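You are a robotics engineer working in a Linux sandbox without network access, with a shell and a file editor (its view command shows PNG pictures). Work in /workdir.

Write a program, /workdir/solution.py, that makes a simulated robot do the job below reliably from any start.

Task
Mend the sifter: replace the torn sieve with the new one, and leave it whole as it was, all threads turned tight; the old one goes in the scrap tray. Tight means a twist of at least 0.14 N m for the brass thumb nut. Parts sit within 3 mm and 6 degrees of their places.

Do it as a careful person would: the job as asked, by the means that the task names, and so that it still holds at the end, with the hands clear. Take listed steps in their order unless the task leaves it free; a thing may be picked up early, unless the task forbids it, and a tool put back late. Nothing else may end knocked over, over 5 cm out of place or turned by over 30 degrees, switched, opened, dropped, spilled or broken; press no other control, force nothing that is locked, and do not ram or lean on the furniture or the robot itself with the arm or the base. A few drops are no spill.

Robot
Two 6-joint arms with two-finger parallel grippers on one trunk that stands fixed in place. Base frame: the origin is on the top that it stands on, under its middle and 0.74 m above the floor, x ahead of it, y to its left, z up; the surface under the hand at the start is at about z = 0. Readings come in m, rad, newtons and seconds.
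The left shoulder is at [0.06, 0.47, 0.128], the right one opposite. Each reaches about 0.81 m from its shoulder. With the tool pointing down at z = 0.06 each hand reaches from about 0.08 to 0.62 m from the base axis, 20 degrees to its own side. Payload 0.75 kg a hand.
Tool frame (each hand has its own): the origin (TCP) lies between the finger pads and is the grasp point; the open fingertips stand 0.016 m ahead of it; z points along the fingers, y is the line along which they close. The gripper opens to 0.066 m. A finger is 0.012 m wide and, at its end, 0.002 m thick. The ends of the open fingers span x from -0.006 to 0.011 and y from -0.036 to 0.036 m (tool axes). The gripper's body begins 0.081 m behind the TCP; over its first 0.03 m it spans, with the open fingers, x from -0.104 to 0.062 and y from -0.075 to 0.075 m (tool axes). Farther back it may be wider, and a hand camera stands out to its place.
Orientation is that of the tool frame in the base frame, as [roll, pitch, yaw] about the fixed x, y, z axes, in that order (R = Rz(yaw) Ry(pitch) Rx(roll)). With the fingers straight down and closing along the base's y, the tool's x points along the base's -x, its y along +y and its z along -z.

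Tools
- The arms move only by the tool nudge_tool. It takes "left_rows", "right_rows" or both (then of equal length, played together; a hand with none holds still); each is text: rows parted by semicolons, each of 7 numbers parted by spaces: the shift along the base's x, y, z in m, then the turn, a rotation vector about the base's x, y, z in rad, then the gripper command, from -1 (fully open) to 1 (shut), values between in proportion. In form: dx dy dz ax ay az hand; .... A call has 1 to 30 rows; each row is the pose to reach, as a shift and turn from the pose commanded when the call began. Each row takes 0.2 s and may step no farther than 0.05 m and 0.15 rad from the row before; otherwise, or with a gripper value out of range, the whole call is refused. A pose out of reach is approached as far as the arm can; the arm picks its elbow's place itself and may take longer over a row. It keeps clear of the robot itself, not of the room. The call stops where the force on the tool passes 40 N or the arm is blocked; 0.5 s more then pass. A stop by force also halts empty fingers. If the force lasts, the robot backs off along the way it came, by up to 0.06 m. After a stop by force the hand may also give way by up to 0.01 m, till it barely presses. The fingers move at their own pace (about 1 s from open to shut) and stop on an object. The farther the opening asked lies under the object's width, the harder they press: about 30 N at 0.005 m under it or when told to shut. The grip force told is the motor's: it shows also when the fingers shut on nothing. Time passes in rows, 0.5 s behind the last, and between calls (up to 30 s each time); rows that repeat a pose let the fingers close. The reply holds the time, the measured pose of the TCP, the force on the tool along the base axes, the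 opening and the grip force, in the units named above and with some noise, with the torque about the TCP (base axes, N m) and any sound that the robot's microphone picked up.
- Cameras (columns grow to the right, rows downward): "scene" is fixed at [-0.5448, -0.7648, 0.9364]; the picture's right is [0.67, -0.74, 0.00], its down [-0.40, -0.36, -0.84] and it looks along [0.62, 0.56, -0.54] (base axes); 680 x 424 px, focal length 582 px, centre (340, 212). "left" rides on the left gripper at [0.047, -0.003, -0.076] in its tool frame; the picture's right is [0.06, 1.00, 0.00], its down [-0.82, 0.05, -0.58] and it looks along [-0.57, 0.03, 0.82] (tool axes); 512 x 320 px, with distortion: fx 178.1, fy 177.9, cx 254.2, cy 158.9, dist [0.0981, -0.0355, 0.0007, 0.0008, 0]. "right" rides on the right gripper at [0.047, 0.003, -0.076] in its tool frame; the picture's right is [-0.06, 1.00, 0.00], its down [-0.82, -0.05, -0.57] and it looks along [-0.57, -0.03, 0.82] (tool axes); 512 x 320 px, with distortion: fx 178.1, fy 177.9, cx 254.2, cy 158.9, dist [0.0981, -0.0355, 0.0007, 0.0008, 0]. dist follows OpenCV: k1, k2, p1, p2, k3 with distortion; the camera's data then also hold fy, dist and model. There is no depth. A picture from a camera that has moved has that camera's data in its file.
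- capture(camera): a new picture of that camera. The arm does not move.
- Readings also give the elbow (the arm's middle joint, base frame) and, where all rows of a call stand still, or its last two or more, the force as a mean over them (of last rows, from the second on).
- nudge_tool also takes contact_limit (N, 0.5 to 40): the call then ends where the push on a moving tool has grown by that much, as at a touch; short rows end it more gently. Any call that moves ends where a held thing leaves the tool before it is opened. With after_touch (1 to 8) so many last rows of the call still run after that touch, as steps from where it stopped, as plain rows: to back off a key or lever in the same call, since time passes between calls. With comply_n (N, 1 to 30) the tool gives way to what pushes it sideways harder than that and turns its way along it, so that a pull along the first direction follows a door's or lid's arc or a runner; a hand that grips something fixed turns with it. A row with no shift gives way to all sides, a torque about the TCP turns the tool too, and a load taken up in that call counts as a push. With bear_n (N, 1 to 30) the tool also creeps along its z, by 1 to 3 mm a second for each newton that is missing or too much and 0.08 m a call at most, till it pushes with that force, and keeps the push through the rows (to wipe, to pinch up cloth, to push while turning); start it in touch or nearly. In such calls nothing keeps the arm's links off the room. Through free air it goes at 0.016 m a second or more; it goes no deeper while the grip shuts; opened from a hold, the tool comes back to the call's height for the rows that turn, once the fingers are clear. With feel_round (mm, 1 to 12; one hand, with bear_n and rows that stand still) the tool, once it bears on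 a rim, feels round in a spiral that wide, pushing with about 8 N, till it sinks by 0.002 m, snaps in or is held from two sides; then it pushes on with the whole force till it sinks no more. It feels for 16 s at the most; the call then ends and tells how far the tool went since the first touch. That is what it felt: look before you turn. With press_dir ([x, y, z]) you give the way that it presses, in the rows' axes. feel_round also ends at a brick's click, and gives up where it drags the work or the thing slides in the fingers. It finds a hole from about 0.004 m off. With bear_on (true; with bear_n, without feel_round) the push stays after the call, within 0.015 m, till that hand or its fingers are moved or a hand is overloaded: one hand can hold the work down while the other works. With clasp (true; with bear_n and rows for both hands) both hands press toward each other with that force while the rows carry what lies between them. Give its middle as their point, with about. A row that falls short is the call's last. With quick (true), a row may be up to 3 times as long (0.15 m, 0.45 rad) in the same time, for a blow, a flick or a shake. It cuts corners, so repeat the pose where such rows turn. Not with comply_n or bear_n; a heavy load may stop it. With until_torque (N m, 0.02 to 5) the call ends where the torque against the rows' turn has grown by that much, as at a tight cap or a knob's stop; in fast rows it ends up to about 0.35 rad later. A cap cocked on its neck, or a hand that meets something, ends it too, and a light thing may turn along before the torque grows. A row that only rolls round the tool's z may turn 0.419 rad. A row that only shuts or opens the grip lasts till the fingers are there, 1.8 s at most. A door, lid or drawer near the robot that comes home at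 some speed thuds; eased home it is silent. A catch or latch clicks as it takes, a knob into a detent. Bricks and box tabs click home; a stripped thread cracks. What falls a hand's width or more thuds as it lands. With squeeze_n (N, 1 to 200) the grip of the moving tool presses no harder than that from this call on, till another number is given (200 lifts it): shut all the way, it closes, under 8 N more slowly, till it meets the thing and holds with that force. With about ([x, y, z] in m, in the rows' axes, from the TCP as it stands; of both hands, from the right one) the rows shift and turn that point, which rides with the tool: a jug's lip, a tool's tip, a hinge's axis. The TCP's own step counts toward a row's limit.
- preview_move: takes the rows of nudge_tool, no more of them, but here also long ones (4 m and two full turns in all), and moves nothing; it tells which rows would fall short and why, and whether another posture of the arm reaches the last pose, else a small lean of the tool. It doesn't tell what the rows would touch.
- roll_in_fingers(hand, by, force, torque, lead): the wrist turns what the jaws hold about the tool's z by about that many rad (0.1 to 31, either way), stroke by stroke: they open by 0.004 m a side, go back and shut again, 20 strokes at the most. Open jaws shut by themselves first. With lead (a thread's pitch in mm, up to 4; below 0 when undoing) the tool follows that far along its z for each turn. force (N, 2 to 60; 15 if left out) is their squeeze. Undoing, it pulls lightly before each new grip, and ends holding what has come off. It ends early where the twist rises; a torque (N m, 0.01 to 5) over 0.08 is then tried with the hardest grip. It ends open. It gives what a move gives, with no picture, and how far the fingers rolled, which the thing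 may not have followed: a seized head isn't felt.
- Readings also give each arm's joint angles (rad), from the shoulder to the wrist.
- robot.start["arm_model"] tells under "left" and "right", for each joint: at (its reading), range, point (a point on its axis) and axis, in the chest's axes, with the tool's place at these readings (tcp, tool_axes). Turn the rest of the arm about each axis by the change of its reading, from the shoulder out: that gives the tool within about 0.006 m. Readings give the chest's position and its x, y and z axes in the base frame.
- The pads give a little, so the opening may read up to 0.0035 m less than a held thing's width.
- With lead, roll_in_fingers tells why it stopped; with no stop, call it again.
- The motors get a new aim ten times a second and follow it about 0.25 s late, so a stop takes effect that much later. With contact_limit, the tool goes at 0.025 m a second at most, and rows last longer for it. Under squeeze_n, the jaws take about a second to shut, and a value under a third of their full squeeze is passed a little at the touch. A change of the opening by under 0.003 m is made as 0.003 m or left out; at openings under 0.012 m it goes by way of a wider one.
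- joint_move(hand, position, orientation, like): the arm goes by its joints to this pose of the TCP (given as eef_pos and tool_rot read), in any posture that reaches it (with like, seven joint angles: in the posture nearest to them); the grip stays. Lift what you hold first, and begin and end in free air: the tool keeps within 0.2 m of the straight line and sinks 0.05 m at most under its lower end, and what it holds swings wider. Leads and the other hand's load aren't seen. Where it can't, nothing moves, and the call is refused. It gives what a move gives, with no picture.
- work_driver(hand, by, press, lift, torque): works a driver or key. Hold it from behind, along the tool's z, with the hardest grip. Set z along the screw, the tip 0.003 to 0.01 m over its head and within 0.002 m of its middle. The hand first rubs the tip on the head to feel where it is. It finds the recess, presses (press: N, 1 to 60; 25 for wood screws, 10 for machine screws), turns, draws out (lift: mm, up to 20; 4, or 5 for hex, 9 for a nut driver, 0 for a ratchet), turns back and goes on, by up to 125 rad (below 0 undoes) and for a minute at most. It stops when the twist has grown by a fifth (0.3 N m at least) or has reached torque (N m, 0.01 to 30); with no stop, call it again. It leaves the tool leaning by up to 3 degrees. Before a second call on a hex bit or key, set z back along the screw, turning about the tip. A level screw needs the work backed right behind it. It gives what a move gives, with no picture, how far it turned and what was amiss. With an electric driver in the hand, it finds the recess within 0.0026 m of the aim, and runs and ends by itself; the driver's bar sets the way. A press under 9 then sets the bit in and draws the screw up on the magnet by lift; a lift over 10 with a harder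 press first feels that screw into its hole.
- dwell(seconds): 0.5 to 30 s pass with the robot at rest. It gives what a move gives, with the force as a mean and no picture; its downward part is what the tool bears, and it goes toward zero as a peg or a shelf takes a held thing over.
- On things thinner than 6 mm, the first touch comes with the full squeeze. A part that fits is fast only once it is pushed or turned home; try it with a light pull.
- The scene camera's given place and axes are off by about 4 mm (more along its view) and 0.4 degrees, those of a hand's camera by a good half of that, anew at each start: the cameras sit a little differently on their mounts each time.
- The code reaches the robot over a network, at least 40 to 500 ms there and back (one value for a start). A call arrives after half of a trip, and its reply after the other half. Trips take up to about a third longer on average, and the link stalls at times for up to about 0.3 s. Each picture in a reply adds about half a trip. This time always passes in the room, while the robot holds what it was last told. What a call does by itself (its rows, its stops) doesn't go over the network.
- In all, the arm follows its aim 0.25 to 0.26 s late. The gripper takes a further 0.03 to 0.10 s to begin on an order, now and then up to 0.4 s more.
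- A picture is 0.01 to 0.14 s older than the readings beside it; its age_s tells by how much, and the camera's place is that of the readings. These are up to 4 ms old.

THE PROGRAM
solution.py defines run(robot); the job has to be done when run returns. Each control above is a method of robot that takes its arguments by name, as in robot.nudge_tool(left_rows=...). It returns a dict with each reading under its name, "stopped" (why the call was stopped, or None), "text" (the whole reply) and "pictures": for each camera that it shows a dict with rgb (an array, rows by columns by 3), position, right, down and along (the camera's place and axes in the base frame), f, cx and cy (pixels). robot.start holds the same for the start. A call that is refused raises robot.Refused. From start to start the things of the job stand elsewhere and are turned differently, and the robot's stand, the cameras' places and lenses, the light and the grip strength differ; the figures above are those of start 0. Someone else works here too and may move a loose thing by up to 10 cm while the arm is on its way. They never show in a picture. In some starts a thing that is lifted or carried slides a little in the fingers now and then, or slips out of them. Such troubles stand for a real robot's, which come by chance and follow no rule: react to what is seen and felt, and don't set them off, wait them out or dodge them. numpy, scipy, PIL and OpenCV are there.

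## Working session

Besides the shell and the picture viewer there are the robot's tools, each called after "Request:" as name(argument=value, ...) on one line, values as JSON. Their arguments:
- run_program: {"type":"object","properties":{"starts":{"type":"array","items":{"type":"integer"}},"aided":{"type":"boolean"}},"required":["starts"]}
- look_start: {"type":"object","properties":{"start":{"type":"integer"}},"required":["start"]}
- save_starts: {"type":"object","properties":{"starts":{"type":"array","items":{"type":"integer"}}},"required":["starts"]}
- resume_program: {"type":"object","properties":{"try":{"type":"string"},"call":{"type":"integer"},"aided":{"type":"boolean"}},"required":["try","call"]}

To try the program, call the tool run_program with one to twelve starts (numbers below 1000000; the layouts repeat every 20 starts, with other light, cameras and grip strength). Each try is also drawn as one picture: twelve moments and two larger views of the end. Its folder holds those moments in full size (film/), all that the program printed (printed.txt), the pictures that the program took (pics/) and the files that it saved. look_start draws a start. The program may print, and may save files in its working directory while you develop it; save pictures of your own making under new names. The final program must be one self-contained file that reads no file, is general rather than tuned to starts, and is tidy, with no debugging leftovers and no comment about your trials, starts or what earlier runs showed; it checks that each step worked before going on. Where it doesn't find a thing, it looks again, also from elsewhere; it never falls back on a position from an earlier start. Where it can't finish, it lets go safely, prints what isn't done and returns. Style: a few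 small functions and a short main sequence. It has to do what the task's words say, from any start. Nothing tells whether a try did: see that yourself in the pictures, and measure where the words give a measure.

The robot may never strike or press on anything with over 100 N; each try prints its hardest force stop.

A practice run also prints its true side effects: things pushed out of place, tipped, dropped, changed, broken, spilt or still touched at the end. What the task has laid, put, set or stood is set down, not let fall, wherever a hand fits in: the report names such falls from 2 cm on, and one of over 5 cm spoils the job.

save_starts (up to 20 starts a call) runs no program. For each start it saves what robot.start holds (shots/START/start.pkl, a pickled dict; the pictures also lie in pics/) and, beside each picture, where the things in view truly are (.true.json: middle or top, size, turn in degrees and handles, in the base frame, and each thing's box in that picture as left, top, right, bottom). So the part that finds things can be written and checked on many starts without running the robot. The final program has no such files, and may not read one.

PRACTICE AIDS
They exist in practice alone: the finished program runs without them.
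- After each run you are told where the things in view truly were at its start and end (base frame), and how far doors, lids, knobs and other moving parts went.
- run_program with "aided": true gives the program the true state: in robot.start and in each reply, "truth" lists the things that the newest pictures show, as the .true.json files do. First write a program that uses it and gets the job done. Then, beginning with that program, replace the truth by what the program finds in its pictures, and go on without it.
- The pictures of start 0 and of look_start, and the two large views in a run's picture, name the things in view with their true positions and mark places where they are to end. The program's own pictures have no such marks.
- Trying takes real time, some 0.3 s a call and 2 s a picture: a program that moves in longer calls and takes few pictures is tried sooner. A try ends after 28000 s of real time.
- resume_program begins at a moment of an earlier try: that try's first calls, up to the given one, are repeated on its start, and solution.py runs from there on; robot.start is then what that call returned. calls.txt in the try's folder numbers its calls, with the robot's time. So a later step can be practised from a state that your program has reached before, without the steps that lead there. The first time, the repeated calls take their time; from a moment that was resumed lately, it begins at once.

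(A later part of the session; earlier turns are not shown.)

```bash
cd /workdir && wc -l main.py && cat main.py | sed -n 1,420p
```

```text
1222 main.py
"""Mends the sifter: nut and sweeper off, torn sieve into the tray, new sieve in, all put back."""
from collections import namedtuple
from contextlib import suppress
from dataclasses import dataclass, replace

import cv2
import numpy as np
from scipy.optimize import minimize
from scipy.spatial.transform import Rotation as Rot

UP = np.array([0.0, 0.0, 1.0])
FLAT = np.array([1.0, 1.0, 0.0])
LEVEL = Rot.identity()
DOWN = Rot.from_euler("xyz", [np.pi, 0, np.pi])

EDGE, STEP, BAR = 0, 1, 2  # outline marks: any edge, dark-to-light edge, middle of a yellow bar
FIXED, FIRM, LOOSE, FREE = 1e8, 3e4, 1e3, 1e2  # how firmly a fit keeps the tilt that it was given

TIP = 0.0165  # fingertips ahead of the TCP
JOINTS = [0, 1, 3, 4, 5, 6]  # the readings that belong to real joints
PLAY = np.array([0.0035, 0.012, 0.007, 0.003, 0.003, 0.004])  # lag of each joint behind its command
SWING = 2.6  # the wrist rolls this far to each side
RIM_HEIGHT = 0.1046
POST = 0.0324  # top of the post above the rim
THREAD = 0.006  # rise of the nut until it is free
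SEATED = 0.002  # with less rise than this it may be on its seat
BLADES = (30, 150, 270)  # directions of the sweeper's blades in degrees; its crank is at 90
CARRY = 0.175  # height at which anything passes over the sifter
TIGHT = 0.14  # the twist that the nut must have


class Stuck(Exception):
    """The job cannot go on."""


class Slipped(Exception):
    """The hand has lost its part, or did not get it."""


# ---------------------------------------------------------------- shapes

def unit(v):
    return v / (np.linalg.norm(v, axis=-1, keepdims=True) + 1e-12)


def apart(a, b):
    return np.linalg.norm((a - b) * FLAT, axis=-1)


def turn(angle):
    return Rot.from_rotvec(angle * UP)


def leaning(yaw, lean):
    """A hand whose fingers close level and lean from the vertical, the camera's side going down."""
    return turn(yaw) * Rot.from_euler("y", -lean) * DOWN


def yaw_of(rot):
    x = rot.apply([1.0, 0, 0])
    return np.arctan2(x[1], x[0])


def angle_between(a, b):
    return np.arctan2(np.linalg.norm(np.cross(a, b)), a @ b)


def swing(a, b):
    """The least rotation that takes direction a to direction b."""
    return Rot.from_rotvec(unit(np.cross(a, b)) * angle_between(a, b))


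def ramp(x, low, high):
    return np.clip(2 * (x - low) / (high - low) - 1, -1, 1)


def ring(radius, height, n=16, kind=EDGE, width=0.0):
    """Marks along a circle. A mark is a row: point, tangent, kind, and how far outside a second edge runs."""
    a = np.linspace(0, 2 * np.pi, n, endpoint=False)
    c, s, one = np.cos(a), np.sin(a), np.ones(n)
    return np.c_[radius * c, radius * s, height * one, -s, c, 0 * one, kind * one, width * one]


def line(a, b, n, kind):
    return np.c_[np.linspace(a, b, n), np.tile(unit(b - a), (n, 1)), np.full(n, kind), np.zeros(n)]


def square(half, n=8):
    corners = np.array([[1, 1, 0], [-1, 1, 0], [-1, -1, 0], [1, -1, 0], [1, 1, 0]]) * half
    return np.vstack([line(a, b, n + 2, EDGE)[1:-1] for a, b in zip(corners, corners[1:])])


def spokes(degrees, inner, outer, height, n):
    ways = [np.array([np.cos(a), np.sin(a), 0]) for a in np.radians(degrees)]
    return np.vstack([line(inner * w + height * UP, outer * w + height * UP, n, BAR) for w in ways])


def hole(radius):
    """Paint for a dark bore in a lighter face."""
    return [("light", 0.4, ring(radius + 0.003, 0, 8)), ("light", -0.4, ring(radius - 0.002, 0, 8))]


def barrel(radius, *heights):
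    return np.vstack([ring(radius, height, 8 + int(800 * radius))[:, :3] for height in heights])


def block(degrees, radii, heights, thick):
    """Points of an upright slab that runs out from the axis."""
    grid = np.meshgrid(np.linspace(*radii, 2 + int(np.ptp(radii) / 0.012)), [-thick / 2, thick / 2], heights)
    return turn(np.radians(degrees)).apply(np.stack(grid, -1).reshape(-1, 3))


def finger(width, side):
    """Corners of a finger's silhouette in the tool frame."""
    corners = [[0.0129, 0.0088, -0.0035], [0.0089, 0, TIP], [-0.0014, 0, TIP], [-0.0117, 0.0026, -0.0135]]
    return (np.array(corners) + [0, width / 2, 0]) * [1, side, 1]


def clearance(points, grip):
    """How far a hand at this grip keeps from these points; negative if it meets one."""
    x, y, z = grip.rot.inv().apply(points - grip.pos).T
    back, out = TIP - z, np.abs(y) - grip.opening / 2
    fingers = [-back, -0.002 - 0.35 * back - x, x - 0.009 - 0.2 * back, -0.007 - out, out - 0.002 - 0.44 * back]
    housing = [z + 0.077, -0.108 - x, x - 0.074, np.abs(y) - 0.079]
    return min(np.max(fingers, 0).min(), np.max(housing, 0).min())


@dataclass(eq=False)
class Part:
    """A thing of the job. Its origin is the middle of the top of its hub or rim."""
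    name: str
    radius: float
    foot: float  # its lowest point below the origin
    paint: list  # (tone, weight, marks): what it looks like from afar, the hub's colour first
    bulk: np.ndarray  # points that the hand has to keep clear of
    outline: np.ndarray = None  # its edges, for measuring from near
    pieces: list = ()  # its yellow body as convex pieces, for finding it when it has fallen over
    hub: float = 0.0  # length of its hub
    seat: float = 0.0  # its origin above the rim when it sits on the post
    grip: float = 0.0  # how far the fingertips reach below the origin
    period: float = 0.0  # the turn in degrees after which it looks the same; 0 if it is round
    hover: tuple = (0.06, 0.02)  # the fingertips' heights above the origin for measuring it
    goal: str = ""  # where it has to end
    twin: "Part" = None  # the part that it could be taken for
    done: bool = False
    on_post: bool = False
    threaded: bool = False
    dropped: bool = False  # it fell, and has not been set down since
    pos: np.ndarray = None
    rot: Rot = LEVEL
    heading: float = 0.0  # how it was turned on the post, None until that is seen
    rest: np.ndarray = None  # where it may be stood
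    tried: tuple = ()  # the grips with which it was to be picked up after a fall

    @property
    def wide(self):
        """Whether it hides the sifter's rim when held over it."""
        return self.radius > 0.065

    @property
    def slant(self):
        return angle_between(UP, self.rot.apply(UP))

    @property
    def points(self):
        return self.pos + self.rot.apply(self.bulk)


Fit = namedtuple("Fit", "merit share pos rot")  # share: the part of the marks that agree with the picture
Grip = namedtuple("Grip", "cost pos rot opening")
Things = namedtuple("Things", "stand tray nut sweeper torn new")


def make_things():
    sieve = np.vstack([ring(0.014, 0, 40), ring(0.0053, 0, 16), ring(0.0665, -0.0345, 160, width=-0.0055)])
    bars = np.vstack([spokes([90], 0.02, 0.042, -0.009, 10), spokes(BLADES, 0.038, 0.055, -0.047, 10)])
    disc = np.vstack([barrel(0.014, 0, -0.02), barrel(0.0665, -0.0345)])
    head_and_collar = [barrel(0.014, 0, -0.0105), barrel(0.0062, -0.0105, -0.014)]
    pieces = [barrel(0.014, 0, -0.02), block(90, (0.012, 0.06), (-0.0115, -0.0065), 0.009)]
    for way in BLADES:
        pieces += [block(way, (0.012, 0.0295), (-0.0185, -0.0135), 0.005),
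                   block(way, (0.0245, 0.0295), (-0.016, -0.028, -0.04), 0.005),
                   block(way, (0.02, 0.06), (-0.04, -0.054), 0.003)]
    stand = Part("sifter", 0.082, RIM_HEIGHT,
                 [("light", 0.8, ring(0.072, 0, 32)), ("light", -0.8, ring(0.066, 0, 32)),
                  ("grey", 0.4, ring(0.072, 0, 32)), ("grey", -0.2, ring(0.078, 0, 32)),
                  ("grey", -0.1, ring(0.088, 0))],
                 np.vstack([barrel(0.07, 0, -0.015, -0.03), barrel(0.08, -0.05, -0.07, -0.09),
                            barrel(0.014, 0, -0.015, -0.03), barrel(0.004, 0.01, 0.02, POST)]),
                 ring(0.0699, 0, 200, STEP, 0.0038), hover=(0.1, 0.06))
    tray = Part("scrap tray", 0.13, 0.03,
                [("red", 0.3, square(0.08)), ("red", 0.3, square(0.09)), ("red", -0.2, square(0.095)),
                 ("red", -0.2, square(0.11))],
                square(0.091, 30)[:, :3], period=90, hover=(0.17,))
    nut = Part("thumb nut", 0.014, 0.014,
               [("brass", 0.5, ring(0.01, 0)), ("grey", -0.3, ring(0.023, 0)), ("brass", -0.2, ring(0.023, 0)),
                *hole(0.0032)],
               np.vstack(head_and_collar),
               np.vstack([ring(0.014, 0, 60), ring(0.0032, 0, 20), ring(0.014, -0.0105, 60)]), head_and_collar,
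               hub=0.014, seat=0.0344, grip=0.0095, on_post=True, threaded=True, goal="back on the post and tight")
    sweeper = Part("sweeper", 0.062, 0.054,
                   [("yellow", 0.2, ring(0.01, 0, 8)), ("yellow", 0.2, bars[:10:2]), ("yellow", 0.3, bars[10::3]),
                    ("grey", -0.2, ring(0.07, -0.05, 8)), *hole(0.0055)],
                   np.vstack([*pieces, block(90, (0.049, 0.061), (0.004, 0.014), 0.012)]),
                   np.vstack([ring(0.014, 0, 60), ring(0.0055, 0, 24), bars]), pieces,
                   hub=0.02, seat=0.0194, grip=0.011, period=360, heading=None, on_post=True,
                   goal="back on the new sieve")
    torn = Part("torn sieve", 0.0665, 0.04,
                [("grey", -0.1, ring(0.01, 0)), ("pale", 0.9, ring(0.054, -0.035, 24)),
                 ("pale", -0.9, ring(0.072, -0.035, 24)), *hole(0.0053)],
                disc, sieve, hub=0.04, seat=-0.0006, grip=0.02, on_post=True, goal="in the scrap tray")
    new = Part("new sieve", 0.0665, 0.04,
               [("blue", 0.4, ring(0.01, 0)), ("grey", 0.3, ring(0.06, -0.035, 24)),
                ("grey", -0.3, ring(0.074, -0.035, 24))],
               disc, sieve, hub=0.04, seat=-0.0006, grip=0.02, goal="in the sifter")
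    nut.twin, sweeper.twin, torn.twin, new.twin = sweeper, nut, new, torn
    return Things(stand, tray, nut, sweeper, torn, new)


# ---------------------------------------------------------------- pictures

class View:
    """A hand camera's picture, taken from `place` with the picture's axes as columns of `axes`."""

    def __init__(self, picture, place, axes):
        self.place, self.axes, self.lens = place, axes, picture["dist"]
        self.focal = np.array([picture["f"], picture["fy"]])
        self.centre = np.array([picture["cx"], picture["cy"]])
        self.rgb = cv2.GaussianBlur(np.asarray(picture["rgb"], np.float32), (0, 0), 0.7)
        self.clear = np.pad(np.ones(np.subtract(self.rgb.shape[:2], 4), np.float32), 2)
        r, g, b = np.moveaxis(np.log(self.rgb + 10), 2, 0)
        self.tone = {"yellow": ramp(g - b, 0.42, 0.7), "red": ramp(r - g, 0.33, 0.48), "blue": ramp(b - r, 0.2, 0.5),
                     "grey": ramp(np.hypot(r - g, g - b - 0.03), 0.27, 0.15), "pale": ramp(r - b, 0.7, 0.0), "light": g}
        glare = ramp(self.rgb[..., 1], 210, 240)
        self.tone["brass"] = np.maximum(self.tone["yellow"], glare)
        self.tone["body"] = np.maximum(ramp(2 * g - r - b, 0.22, 0.42), np.minimum(glare, 0))

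    def project(self, points):
        x, y, z = np.moveaxis((points - self.place) @ self.axes, -1, 0)
        x, y = x / np.maximum(z, 1e-3), y / np.maximum(z, 1e-3)
        r = np.minimum(x * x + y * y, 2.6)
        k1, k2, p1, p2, k3 = self.lens
        gain = 1 + r * (k1 + r * (k2 + r * k3))
        return np.stack([x * gain + 2 * p1 * x * y + p2 * (r + 2 * x * x),
                         y * gain + p1 * (r + 2 * y * y) + 2 * p2 * x * y], -1) * self.focal + self.centre

    @staticmethod
    def sample(image, pixels):
        return cv2.remap(image, pixels.astype(np.float32), None, cv2.INTER_LINEAR)

    def seen(self, pixels):
        return self.sample(self.clear, pixels[None])[0] > 0.99

    def hide(self, polygon):
        polygon = np.clip(polygon, -2000, 2000).round().astype(np.int32)
        cv2.fillPoly(self.clear, [polygon], 0)
        cv2.polylines(self.clear, [polygon], True, 0, 4)

    def hide_body(self, points):
        self.hide(cv2.convexHull(self.project(points).astype(np.float32)))

    def search(self, paint, around, half, rots):
        """Best score, place and rotation for a paint within a level square."""
        span = np.linspace(-half, half, 1 + 2 * min(round(half / 0.002), 80 if len(rots) == 1 else 36))
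        grid = around + np.stack(np.meshgrid(span, span, [0.0]), -1).reshape(-1, 3)
        tones = {tone: np.dstack([self.tone[tone] * self.clear, self.clear]) for tone, _, _ in paint}
        found = []
        for rot in rots:
            score, shown = 0, 1
            for tone, weight, marks in paint:
                total, share = self.sample(tones[tone], self.project(grid[:, None] + rot.apply(marks[:, :3]))).mean(1).T
                score, shown = score + weight * total / (share + 1e-6), np.minimum(shown, share)
            score = score * np.clip(shown / 0.3 - 0.7, 0, 1)
            found.append((score.max(), grid[score.argmax()], rot))
        return max(found, key=lambda f: f[0])

    def trace(self, outline, pos, rot, reach):
        """Looks for each mark within `reach` pixels across its line."""
        points, tangents, bars = pos + rot.apply(outline[:, :3]), rot.apply(outline[:, 3:6]), outline[:, 6] == BAR
        pixels = self.project(points)
        second = self.project(points + np.cross(tangents, rot.apply(UP)) * outline[:, 7:])
        normals = unit(self.project(points + 1e-4 * tangents) - pixels)[:, ::-1] * [-1, 1]
        steps = np.arange(-reach, reach + 0.01, 0.25)
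        across = normals[:, None] * steps[:, None]

        def rise(start):
            middle, half = start[:, None] + across, normals[:, None] / 2
            return self.sample(self.rgb, middle + half) - self.sample(self.rgb, middle - half)

        own, other = rise(pixels), rise(second)
        own = np.where(outline[:, 6:7] == STEP, np.maximum(own.mean(2), 0), np.sqrt(np.mean(own ** 2, 2)))
        other = np.where(outline[:, 7:] == 0, own, np.sqrt(np.mean(other ** 2, 2)))
        strength = (np.sqrt(own) + np.sqrt(other)) ** 2 / 4
        if bars.any():
            yellow = cv2.GaussianBlur(self.tone["yellow"], (0, 0), 2.5)
            strength[bars] = 20 * self.sample(yellow, pixels[bars, None] + across[bars]) + 15
        best = np.argmax(strength * (1 - 0.4 * ~bars[:, None] * (steps / reach) ** 2), 1)
        peak = strength[np.arange(len(best)), best]
        weight = (np.abs(steps - steps[best, None]) < 1.3) * np.maximum(strength - 0.6 * peak[:, None], 0)
        found = pixels + normals * (weight @ steps / (weight.sum(1) + 1e-9))[:, None]
        visible = self.seen(pixels) & self.seen(second)
        ok = visible & self.seen(found) & (peak > 2) & (best > 0) & (best < len(steps) - 1)
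        return found, normals, peak, visible, ok

    def fit(self, outline, pos, rot, stiff, reaches=(6, 4, 3, 2)):
        """Fits an outline to the picture, starting from a pose."""
        eye = rot.inv().apply(self.place - pos)
        at_top = outline[:, :3] + (eye - outline[:, :3]) * outline[:, 2:3] / (outline[:, 2:3] - eye[2])
        behind_hub = (outline[:, 2] < -0.008) & (apart(at_top, 0) < 0.0155)
        outline = outline[~behind_hub]
        prior, x = np.array([100, 100, 100, stiff, stiff, FREE if BAR in outline[:, 6] else FIXED]), np.zeros(6)

        def pose(x):
            return pos + x[:3], rot * Rot.from_rotvec(x[3:])

        def miss(x):
            p, r = pose(x)
            return np.sum((self.project(p + r.apply(outline[ok, :3])) - found[ok]) * normals[ok], 1)

        for reach in reaches:
            found, normals, peak, visible, ok = self.trace(outline, *pose(x), reach)
            if ok.sum() < 12:
                return Fit(0.0, 0.0, pos, rot)
            for _ in range(4):
                m = miss(x)
                jac = np.stack([(miss(x + d) - m) / 1e-5 for d in np.eye(6) * 1e-5], 1)
                trusted = jac.T / (1 + (m / (0.2 * reach)) ** 2)
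                x = x - np.linalg.solve(trusted @ jac + np.diag(prior), trusted @ m + prior * x)
        agree = (np.abs(miss(x)) < 0.7) / max(visible.sum(), len(outline) / 5)
        return Fit(agree @ np.sqrt(peak[ok]), agree.sum(), *pose(x))

    def best_fit(self, outline, guesses, stiff):
        return max((self.fit(outline, pos, rot, stiff) for pos, rot in guesses), key=lambda fit: fit.merit)

    def overlap(self, pieces):
        """How much more of the silhouette of these convex pieces is yellow than not, and its size, in pixels."""
        silhouette = np.zeros(self.clear.shape, np.uint8)
        pixels = (8 * self.project(np.vstack(pieces))).astype(np.int32)
        for corners in np.split(pixels, np.cumsum([len(piece) for piece in pieces[:-1]], dtype=int)):
            cv2.fillConvexPoly(silhouette, cv2.convexHull(corners), 1, shift=3)
        inside = np.flatnonzero(silhouette.view(bool))
        return self.tone["body"].take(inside) @ self.clear.take(inside), len(inside)

    def along_ray(self, pos, heights):
        """Points that look like `pos` but lie higher or lower."""
        ray = (self.place - pos) / (self.place - pos)[2]
        return [pos + ray * height for height in heights]


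def fit_body(views, part, pos, rot, step, tries, ways=np.eye(6)):
    """Shifts and turns a part along these ways until its silhouette covers the most yellow in these views."""
    middle = part.bulk.mean(0)

    def pose(x):
        shift, spin = np.split(x @ ways, 2)
        turned = rot * Rot.from_rotvec(spin / part.radius)
        return pos + shift + rot.apply(middle) - turned.apply(middle), turned

    def cover(x):
        shift, turned = pose(x)
        pieces = [shift + piece @ turned.as_matrix().T for piece in part.pieces]
        return np.sum([view.overlap(pieces) for view in views], 0)

    options = {"initial_simplex": step * np.eye(len(ways) + 1, len(ways), -1), "maxfev": tries}
    best = minimize(lambda x: -cover(x)[0], np.zeros(len(ways)), method="Nelder-Mead", options=options).x
    yellow, area = cover(best)
    return Fit(yellow, yellow / (area + 1), *pose(best))


def search_body(views, part, low, high):
    """The best fit of a part in any attitude, starting from the most yellow spots within a box."""
    rng = np.random.default_rng(0)
    spots = rng.uniform(low, high, (30000, 1, 3))
    blurred = [cv2.GaussianBlur(view.tone["yellow"] * view.clear, (0, 0), 120 * part.radius) for view in views]
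    yellow = sum(view.sample(image, view.project(spots))[:, 0] for view, image in zip(views, blurred))
    starts = zip(spots[np.argsort(-yellow)[:50].repeat(30), 0], Rot.random(1500, random_state=rng))
    fits = [fit_body(views, part, spot - rot.apply(part.bulk.mean(0)), rot, 0, 1) for spot, rot in starts]
    for keep, thirds, step, tries in ((80, 1, 0.012, 80), (8, 3, 0.008, 200), (3, 1, 0.003, 300)):
        fits = [fit_body(views, part, fit.pos, fit.rot * turn(k * 2 * np.pi / 3), step, tries)
                for fit in sorted(fits, key=lambda fit: -fit.merit)[:keep] for k in range(thirds)]
    return max(fits, key=lambda fit: fit.merit)


# ---------------------------------------------------------------- arms

class Arm:
    """One arm. Poses are its readings, with the lean of the readings against the true vertical taken out."""

    def __init__(self, robot, side):
        self.robot, self.side, self.sign = robot, side, 1 if side == "left" else -1
        self.model, self.chest = robot.start["arm_model"][side], np.array(robot.start["chest position"])
        self.note(robot.start)
        self.shoulder = np.array([0.06, 0.47 * self.sign, 0.128])
        self.camera = np.array([0.047, -0.003 * self.sign, -0.075])
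        self.hand = -1.0
        self.aim = -UP  # commanded direction of the fingers
        self.slack = np.zeros(6)  # how far each joint's command leads the joint
        self.tilt = LEVEL  # correction of the readings
        self.floor = 0.0  # height of the table in the readings
        self.load = None  # the held part; `hold` is its pose in the tool frame
        self.hold = None
        self.clamped = 0.0  # the opening when it was taken

    def note(self, reply):
        def reading(name):
            return np.array(reply[f"{self.side}_{name}"])
        self.pos, self.read = reading("eef_pos"), Rot.from_euler("xyz", reading("tool_rot"))
        self.joints, self.width = reading("joint angles")[JOINTS], float(reading("width"))
        self.reply = reply  #dbg

    @property
    def rot(self):
        return self.tilt * self.read

    def forward(self, joints):
        """Place, rotation and Jacobian of the tool at these joint angles."""
        at, points, axes = (np.array(self.model[key])[JOINTS] for key in ("at", "point", "axis"))
        rot, shift = LEVEL, self.chest
        for i, angle in enumerate(joints - at):
            axes[i], points[i] = rot.apply(unit(axes[i])), rot.apply(points[i]) + shift
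```

```bash
cd /workdir && sed -n 420,830p main.py
```

```text
            axes[i], points[i] = rot.apply(unit(axes[i])), rot.apply(points[i]) + shift
            joint = Rot.from_rotvec(axes[i] * angle)
            rot, shift = joint * rot, joint.apply(shift - points[i]) + points[i]
        pos = rot.apply(self.model["tcp"]) + shift
        return pos, rot, np.vstack([np.cross(axes, pos - points).T, axes.T])

    def jacobian_after(self, step):
        joints = self.joints.copy()
        pos, rot, jac = self.forward(joints)
        goal, goal_rot = pos + step[:3], Rot.from_rotvec(step[3:]) * rot
        for _ in range(12):
            rest = np.r_[goal - pos, (goal_rot * rot.inv()).as_rotvec()]
            joints += np.clip(np.linalg.solve(jac.T @ jac + 1e-4 * np.eye(6), jac.T @ rest), -0.3, 0.3)
            pos, rot, jac = self.forward(joints)
        return jac

    def attitude(self, *places, yaw=0.0):
        """Fingers down and camera to the outside, leaning just enough to reach all these places."""
        for lean in np.arange(0, 0.75, 0.05):
            wrist = 0.2 * np.array([0, self.sign * np.sin(lean), np.cos(lean)])
            if all(np.linalg.norm(place + wrist - self.shoulder) < 0.58 for place in places):
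                break
        return leaning(yaw - self.sign * np.pi / 2, lean)

    def written(self, rows):
        return {f"{self.side}_rows": ";".join(" ".join(f"{v:.5f}" for v in [*row, self.hand]) for row in rows)}

    def send(self, rows, **options):
        """Plays rows; gives the reason if they were stopped."""
        sag = self.aim - self.read.apply(UP)
        reply = self.robot.nudge_tool(**self.written(rows), **options)
        self.note(reply)
        self.aim = Rot.from_rotvec(rows[-1][3:]).apply(self.aim)
        if reply["stopped"]: log("    stopped:", reply["stopped"], self.pos * 1e3, reply[self.side + "_wrist_force"])  #dbg
        stopped = reply["stopped"] or ""
        if "now the measured one" in stopped or angle_between(self.aim, self.read.apply(UP)) > 0.06:
            self.aim, self.slack = unit(self.read.apply(UP) + sag.clip(-0.02, 0.02)), np.zeros(6)
        if self.load and self.width < self.clamped - 0.007:
            raise Slipped
        return stopped

    def gap(self, pos, rot):
        return np.r_[pos - self.pos, (self.tilt.inv() * rot * self.read.inv()).as_rotvec()]

    def reaches(self, rot, *places):
        reply = self.robot.preview_move(**self.written([self.gap(pos, rot) for pos in places]))
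        return "fall short" not in reply["text"]

    def blocked(self, pos, rot, limits):
        """Moves slowly to a pose; tells whether something is in the way. Friction may pass the lower limits."""
        return all(self.move(pos, rot, pace=0.005, contact_limit=limit) for limit in limits)

    def move(self, pos, rot=None, pace=0.03, **options):
        """Moves in a straight line, allowing for the lag of joints that turn round."""
        gap = self.gap(pos, self.rot if rot is None else rot)
        jac = self.jacobian_after(gap)
        change = np.linalg.lstsq(jac, gap, rcond=None)[0]
        moving = np.abs(change) > [0.002, 0.003, 0.004, 0.004, 0.004, 0.006]
        take = moving * (0.8 * PLAY * np.sign(change) - self.slack)
        self.slack += take
        n = int(np.clip(np.ceil(max(np.linalg.norm(gap[:3]) / pace, np.linalg.norm(gap[3:]) / 0.11)), 1, 29))
        return self.send([gap * min(k / n, 1) + jac @ take for k in range(1, n + 2)], **options)

    def trim(self, goal, within, point=np.zeros(3)):
        """Brings a point of the tool over a place with the wrist alone, which has the least lag."""
        for _ in range(5):
            off = (goal - self.pos - self.rot.apply(point))[:2]
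            if np.linalg.norm(off) < within:
                break
            wrist = self.forward(self.joints)[2][:, 3:5]
            change = np.linalg.solve((wrist[:3] + np.cross(wrist[3:].T, self.rot.apply(point)).T)[:2], off)
            take = (np.abs(change) > 0.001) * (0.002 * np.sign(change) - self.slack[3:5])
            self.slack[3:5] += take
            self.send([wrist @ np.clip(0.8 * change + take, -0.03, 0.03)] * 2)
        log("    trimmed", (goal - self.pos - self.rot.apply(point)) * 1e3)  #dbg

    def settle(self, pos, rot, within):
        """Closes in on a pose."""
        for _ in range(4):
            gap = self.gap(pos, rot)
            if np.linalg.norm(gap[:2]) < 0.0015 and abs(gap[2]) < 0.0015 and np.linalg.norm(gap[3:]) < 0.012:
                break
            self.move(pos, rot)
        self.trim(pos, within)

    def travel(self, pos, rot, height=0.2, **options):
        """Goes to a pose, crossing over no lower than `height`."""
        if apart(pos, self.pos) > 0.04 or (rot * self.rot.inv()).magnitude() > 0.8:
            above = self.pos * FLAT + height * UP
            if self.pos[2] < height - 0.01:
                self.move(above, self.rot if self.load else self.attitude(above))
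            if pos[2] < height - 0.01:
                self.move(pos * FLAT + height * UP, rot)
        self.move(pos, rot, **options)

    def go_home(self):
        self.travel(np.array([0.2, 0.3 * self.sign, 0.3]), DOWN, 0.22)

    def wound(self):
        """How far the wrist is rolled from its middle, about the fingers' direction."""
        return self.joints[5] * np.sign(self.forward(self.joints)[2][3:, 5] @ self.aim)

    def roll(self, angle, pace=0.41, **options):
        n = int(np.ceil(abs(angle) / pace)) or 1
        return self.send([np.r_[0, 0, 0, self.aim * angle * k / n] for k in range(1, n + 1)], **options)

    def wind(self, to):
        """Rolls the open hand to a wrist angle. A wobble shows how far `aim` was off, and corrects it."""
        aim, before, angle = self.aim, self.read.apply(UP), to - self.wound()
        self.roll(angle)
        wobble = self.read.apply(UP) - before
        log("  wobble", wobble * 1e3, "%.1f" % angle)  #dbg
        if abs(angle) > 1.5 and np.linalg.norm(wobble) > 0.017:
            self.aim = unit(aim + (wobble - np.cross(aim, wobble) / np.tan(angle / 2)) / 2)

    def open(self, width):
        self.load, self.hand = None, 1 - 2 * width / 0.066
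        self.send([np.zeros(6)] * 2)

    def let_go(self, rise):
        self.open(0.05)
        self.move(self.pos + rise * UP, pace=0.012)

    def shut(self, force, least=0.02, most=0.032):
        """Shuts the fingers, by default on something as wide as a nut or hub."""
        self.hand = 1.0
        self.send([np.zeros(6)] * 2, squeeze_n=force)
        self.clamped = self.width
        if not least <= self.width < most:
            raise Slipped

    def take(self, part, *widths):
        self.shut(20, *widths)
        self.load, self.hold = part, (self.rot.inv().apply(part.pos - self.pos), self.rot.inv() * part.rot)

    def load_pose(self):
        return self.pos + self.rot.apply(self.hold[0]), self.rot * self.hold[1]

    def snap(self):
        picture = self.robot.capture(camera=self.side)["pictures"][self.side]
        axes = self.tilt * Rot.from_matrix(np.array([picture["right"], picture["down"], picture["along"]]).T)
        return View(picture, self.pos + self.rot.apply(self.camera), axes.as_matrix())

    def look(self):
        """A view with the fingers masked."""
        view = self.snap()
        for side in (1, -1):
            back, a, b, heel = view.project(self.pos + self.rot.apply(finger(self.width, side)))
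            back, heel, far = a + 2.6 * (back - a), b + 6 * (heel - b), [900 * side, 0]
            view.hide(np.array([back + far, back, a, b, heel, heel + far]))
        return view

    def calibrate(self):
        """Finds where the camera sits on the hand from the outline of the fingertips; tells whether it did."""
        view, outline = self.snap(), []
        for side in (1, -1):
            corners = finger(self.width, side)[::side]
            outline += [line(a, b, n, STEP)[2:-1] for a, b, n in zip(corners, corners[1:], (24, 12, 24))]
        shifts = self.rot.apply(0.004 * np.mgrid[-2:3, -2:3, 0:1].reshape(3, -1).T)
        _, share, pos, _ = view.best_fit(np.vstack(outline), [(self.pos + shift, self.rot) for shift in shifts], FIXED)
        if share > 0.6:
            self.camera = self.camera - self.rot.inv().apply(pos - self.pos)
        log("camera", self.side, self.camera * 1e3, "%.2f" % share)  #dbg
        return share > 0.6

    def carrying(self, pos, rot):
        """The tool pose that puts the held part at this pose."""
        tool = rot * self.hold[1].inv()
        return pos - tool.apply(self.hold[0]), tool

    def look_at_load(self):
        """Measures how the part lies in the fingers; gives the view with the part masked."""
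        view, part = self.look(), self.load
        pos, rot = self.load_pose()
        fit = view.fit(part.outline, pos, rot, LOOSE, (4, 3, 2))
        if fit.share < 0.7:
            pivot = self.pos + self.rot.apply([0.003, 0, 0.01])
            turns = [Rot.from_rotvec(self.rot.apply([0, angle, 0])) for angle in (0, -0.15, 0.15, -0.35, 0.35)]
            guesses = [(pivot + t.apply(pos - pivot) - sunk * UP, t * rot)
                       for t in turns for sunk in (0, 0.004, 0.008, -0.004)]
            fit = view.best_fit(part.outline, guesses, LOOSE)
        if fit.share > 0.45:
            pos, rot = fit.pos, fit.rot
            self.hold = self.rot.inv().apply(pos - self.pos), self.rot.inv() * rot
        log("  held", part.name, "q %.2f" % fit.share, self.hold[0] * 1e3, rot.as_rotvec(degrees=True), "w %.4f" % self.width)  #dbg
        part.pos = pos
        view.hide_body(pos + rot.apply(part.outline[part.outline[:, 6] != BAR, :3]))
        return view


# ---------------------------------------------------------------- finding things

def rotations(part, step):
    return [turn(a) for a in np.radians(np.arange(-part.period / 2, part.period / 2, step))] or [LEVEL]


def look_for(arm, part):
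    """A view in which the thing's twin is masked."""
    view = arm.look()
    if part.twin and part.twin.pos is not None:
        view.hide_body(part.twin.points)
    return view


def glimpse(arm, part, things, around, half):
    """Looks for a thing standing on the table within `half` of a place; gives the view if it is there."""
    view, stand = look_for(arm, part), things.stand
    if part is not stand:
        view.hide_body(stand.pos + np.vstack([barrel(0.082, -RIM_HEIGHT), barrel(0.075, 0), barrel(0.06, 0.035)]))
    floors = (0, -0.008, 0.008) if arm.tilt is LEVEL else (arm.floor,)
    score, pos, rot = max((view.search(part.paint, around * FLAT + (floor + part.foot) * UP, half, rotations(part, 5))
                           for floor in floors), key=lambda found: found[0])
    log("  glimpse", part.name, "s %.2f" % score, pos * 1e3, "%.0f" % np.degrees(yaw_of(rot)))  #dbg
    if score > 0.45:
        part.pos, part.rot = pos, rot
        return view


def measure(view, part, stiff, *hints):
    """Refines the pose of a thing from near; tells whether its outline is there."""
    places = [*view.along_ray(part.pos, (0, -0.007, 0.007)), *hints]
    fit = view.best_fit(part.outline, [(place, part.rot) for place in places], stiff)
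    again = view.best_fit(part.outline, [(fit.pos + step, part.rot) for step in ring(0.004, 0, 4)[:, :3]], stiff)
    _, share, pos, rot = max(fit, again, key=lambda fit: fit.merit)
    log("  measure", part.name, "q %.2f" % share, pos * 1e3, rot.as_rotvec(degrees=True))  #dbg
    found = share > 0.55 and abs(pos[2] - part.pos[2]) < 0.018
    if found:
        part.pos, part.rot = pos, rot
    return found


def measure_leaning(view, sieve):
    """Measures a sieve that lies tilted on something; tells whether its outline is there."""
    hub = view.search([sieve.paint[0], *hole(0.0053)], sieve.pos, 0.03, [LEVEL])[1]
    tilts = np.vstack([ring(angle, 0, int(36 * angle) + 2)[:, :3] for angle in (0.13, 0.26, 0.39, 0.52)])
    guesses = [(pos, Rot.from_rotvec(tilt)) for pos in view.along_ray(hub, (0.008, 0.02, 0.032)) for tilt in tilts]
    _, share, pos, rot = view.best_fit(sieve.outline, guesses, FREE)
    log("  leaning", sieve.name, "q %.2f" % share, pos * 1e3, rot.as_rotvec(degrees=True))  #dbg
    if share > 0.65:
        sieve.pos, sieve.rot = pos, rot
    return share > 0.65


def shows_collar(view, nut):
    """Whether the nut's upper face has the dark ring of its collar."""
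    ways = turn(np.arctan2(*(view.place - nut.pos)[1::-1]) + np.linspace(-0.9, 0.9, 9)[:, None]).apply([1.0, 0, 0])
    spots = nut.pos + np.arange(0.003, 0.0111, 0.0005)[:, None, None] * ways
    light = view.sample(view.tone["light"], view.project(spots)).mean(1)
    beside = np.minimum(np.maximum.accumulate(light), np.maximum.accumulate(light[::-1])[::-1])
    log("  collar %.3f" % (beside - light).max())  #dbg
    return (beside - light).max() > 0.06


def upside_down(arm, nut):
    """Looks at the nut under the hand from above and from a slant."""
    for out in (0, 0.03, 0.03):
        arm.move(arm.pos + arm.rot.apply([out, 0, 0]))
        view = arm.look()
        if measure(view, nut, FIRM) and shows_collar(view, nut):
            return True
    return False


def level(arm, stand):
    """Takes the sifter's measured axis as the true vertical."""
    fix = swing(stand.rot.apply(UP), UP)
    arm.tilt = fix * arm.tilt
    stand.pos, stand.rot = arm.pos + fix.apply(stand.pos - arm.pos), LEVEL
    arm.floor = stand.pos[2] - RIM_HEIGHT
    log("  level", arm.side, stand.pos * 1e3, arm.tilt.as_rotvec(degrees=True))  #dbg


def close_in(arm, part, things, heights):
    """Lowers the open hand over a thing, measuring it at each height; tells whether it stayed in sight."""
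    for height in heights:
        over = part.pos * FLAT + (arm.floor + part.foot + part.radius * part.slant + TIP + height) * UP
        arm.travel(over, arm.attitude(over, yaw=yaw_of(part.rot)), contact_limit=20)
        before, stiff = part.pos, FREE if part is things.stand else FIRM
        view = glimpse(arm, part, things, before, 0.04)
        if not view:
            return False
        if part is not things.tray and not measure(view, part, stiff, before):
            if not (part in (things.torn, things.new) and measure_leaning(view, part)):
                return False
        if part is things.stand:
            level(arm, part)
    return True


def vantages(arm, part):
    """Hand poses to look from, each with the square to search: near the last known place first, then all over."""
    if part.pos is not None:
        for out, height in ((0.4 * part.radius, 0.23), (0.11, 0.26), (-0.07, 0.26)):
            pos = part.pos * FLAT + [0, out * arm.sign, height]
            yield pos, arm.attitude(pos), part.pos, 0.14
    for x, y in ((0.24, 0.13), (0.1, 0.22), (0.3, 0.3), (0.18, 0.06)):
        yield np.array([x, y * arm.sign, 0.29]), DOWN, np.array([0.22, 0.12 * arm.sign, 0]), 0.26


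def find(arm, part, things):
    """Finds a thing that stands on the table, and ends with the hand over it."""
    known, attitude = part.pos, part.rot
    near = known is not None and apart(known, arm.pos) < 0.03 and arm.pos[2] < part.foot + part.hover[0] + TIP
    if near and close_in(arm, part, things, part.hover[-1:]):
        return
    part.pos = known
    for pos, rot, around, half in 2 * list(vantages(arm, part)):
        arm.travel(pos, rot)
        if glimpse(arm, part, things, around, half) and close_in(arm, part, things, part.hover):
            return
    part.pos, part.rot = known, attitude
    raise Stuck(f"the {part.name} was not found")


def look_fallen(arm, part, things):
    """A view for finding a fallen part, and by how much it was shifted to agree with the sifter if it shows that."""
    view, stand = look_for(arm, part), things.stand
    _, share, pos, _ = view.fit(stand.outline, stand.pos, LEVEL, FIXED)
    shift = (stand.pos - pos) * (share > 0.6 and apart(stand.pos, arm.pos) < 0.13)
    view.place = view.place + shift
    view.hide_body(stand.pos + barrel(0.005, 0, POST))
    if part is things.nut:
        view.hide_body(stand.pos + barrel(0.014, 0, -0.03))
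    return view, shift


def seek_fallen(arm, part, things, around, half, height):
    """Looks from four sides for a part in any attitude within `half` of a place; tells whether it is there."""
    views, around = [], around * FLAT + arm.floor * UP
    for x, out in ((1, 0.3), (0, 1.1), (-1, 0.3), (0, -0.3)):
        pos = around + np.array([x, out * arm.sign, 0]) * (0.035 + half / 4) + height * UP
        arm.travel(pos, arm.attitude(pos), height)
        views.append(look_fallen(arm, part, things)[0])
    front = things.stand.pos[0] + 0.1  # the leaflet stands beyond
    high = np.minimum(around + [half, half, 0.16], [front, 1, 1])
    _, share, pos, rot = search_body(views, part, around - half * FLAT, high)
    log("  fallen", part.name, "q %.2f" % share, pos * 1e3, "axis", rot.apply(UP))  #dbg
    if share < 0.4 or pos[0] > front or pos[2] < arm.floor - 0.015:
        return False
    part.pos, part.rot = pos, rot
    if part is things.nut:  # if it lies on a face, its outline tells that better than its silhouette
        flat = replace(part, pos=part.points.mean(0) + part.hub / 2 * UP, rot=LEVEL)
        if sum(measure(view, flat, FIRM) for view in views) > 1:
            part.pos, part.rot = flat.pos, LEVEL
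    return True


def seen_on_post(view, part, stand):
    """Whether a part sits on the post; if so, notes its pose."""
    seat = stand.pos + part.seat * UP
    rot = view.search(part.paint, seat, 0, rotations(part, 3))[2]
    guesses = [(seat + rise * UP, rot) for rise in (0, 0.003, 0.006, 0.012, 0.02)]
    _, share, pos, rot = view.best_fit(part.outline, guesses, FIRM)
    colour = view.search(part.paint[:1], pos - 0.6 * part.hub * UP, 0, [rot])[0]
    log("  on post?", part.name, "q %.2f s %.2f" % (share, colour), (pos - seat) * 1e3, "%.1f" % np.degrees(yaw_of(rot)))  #dbg
    part.on_post = share > 0.55 and colour > 0 and apart(pos, seat) < 0.003 and pos[2] > seat[2] - 0.006
    if part.on_post:
        part.pos, part.rot = stand.pos * FLAT + pos[2] * UP, rot
    return part.on_post


# ---------------------------------------------------------------- handling

def grip_point(part, rot, spot=None):
    """Where the TCP is when a hand turned like this holds the part at a spot, by default its hub."""
    spot = -part.grip / 2 * UP if spot is None else spot
    pos = part.pos + part.rot.apply(spot) - rot.apply([0.003, 0, TIP - part.grip / 2])
    tips = pos + rot.apply(np.vstack([finger(0.035, 1), finger(0.035, -1)]))
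    return pos + max(part.points[:, 2].min() + 0.002 - tips[:, 2].min(), 0) * UP


def obstacles(arm, part, things):
    table = np.mgrid[-0.1:0.5:0.007, -0.45:0.45:0.007, 0:1].reshape(3, -1).T + arm.floor * UP
    return np.vstack([table, *(thing.points for thing in things if thing is not part and thing.pos is not None)])


def choose(arm, grips, points, rise):
    """A grip that is cheap, clear of the points and in reach."""
    for grip in sorted(grips, key=lambda grip: 0.004 * grip.cost - min(clearance(points, grip), 0.008))[:150]:
        if arm.reaches(grip.rot, grip.pos + rise * UP, grip.pos):
            log("  chose %.2f" % grip.cost, "clear %.1f" % (1e3 * clearance(points, grip)), grip.pos * 1e3, "z", grip.rot.apply(UP), "x", grip.rot.apply([1, 0, 0]), grip.opening)  #dbg
            return grip
    raise Stuck("a part lies out of reach")


def choose_grip(arm, part, things, grips, rise):
    """A grip that keeps clear of the other things and of the part's own limbs."""
    limbs = part.points[apart(part.bulk, 0) > 0.015]
    return choose(arm, grips, np.vstack([obstacles(arm, part, things), limbs]), rise)


def pick(arm, part, things):
    """Takes a part by its hub from above and lifts it high enough to pass over the sifter."""
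    stand, raised = things.stand, arm.floor + CARRY + part.foot
    ends = [place * FLAT + (raised - part.grip + TIP) * UP for place in (part.pos, stand.pos)]
    rot = arm.attitude(*ends, yaw=yaw_of(part.rot))
    if not part.on_post:
        part.rest = part.pos - (arm.floor + part.foot) * UP
        if part.wide:
            rot = swing(UP, part.rot.apply(UP)) * rot
        else:
            turned = {angle: turn(angle) * rot for angle in np.linspace(-1.2, 1.2, 13)}
            grips = [Grip(abs(angle), grip_point(part, way), way, 0.042) for angle, way in turned.items()]
            rot = choose_grip(arm, part, things, grips, 0.03).rot
    pos = grip_point(part, rot)
    lift = pos - part.pos[2] * UP
    log("pick", part.name, arm.side, pos * 1e3)  #dbg
    arm.move(pos + part.rot.apply((part.grip + 0.008) * UP), rot)
    arm.move(pos + 0.001 * UP, rot, pace=0.008)
    arm.settle(pos, rot, 0.001)
    arm.take(part)
```

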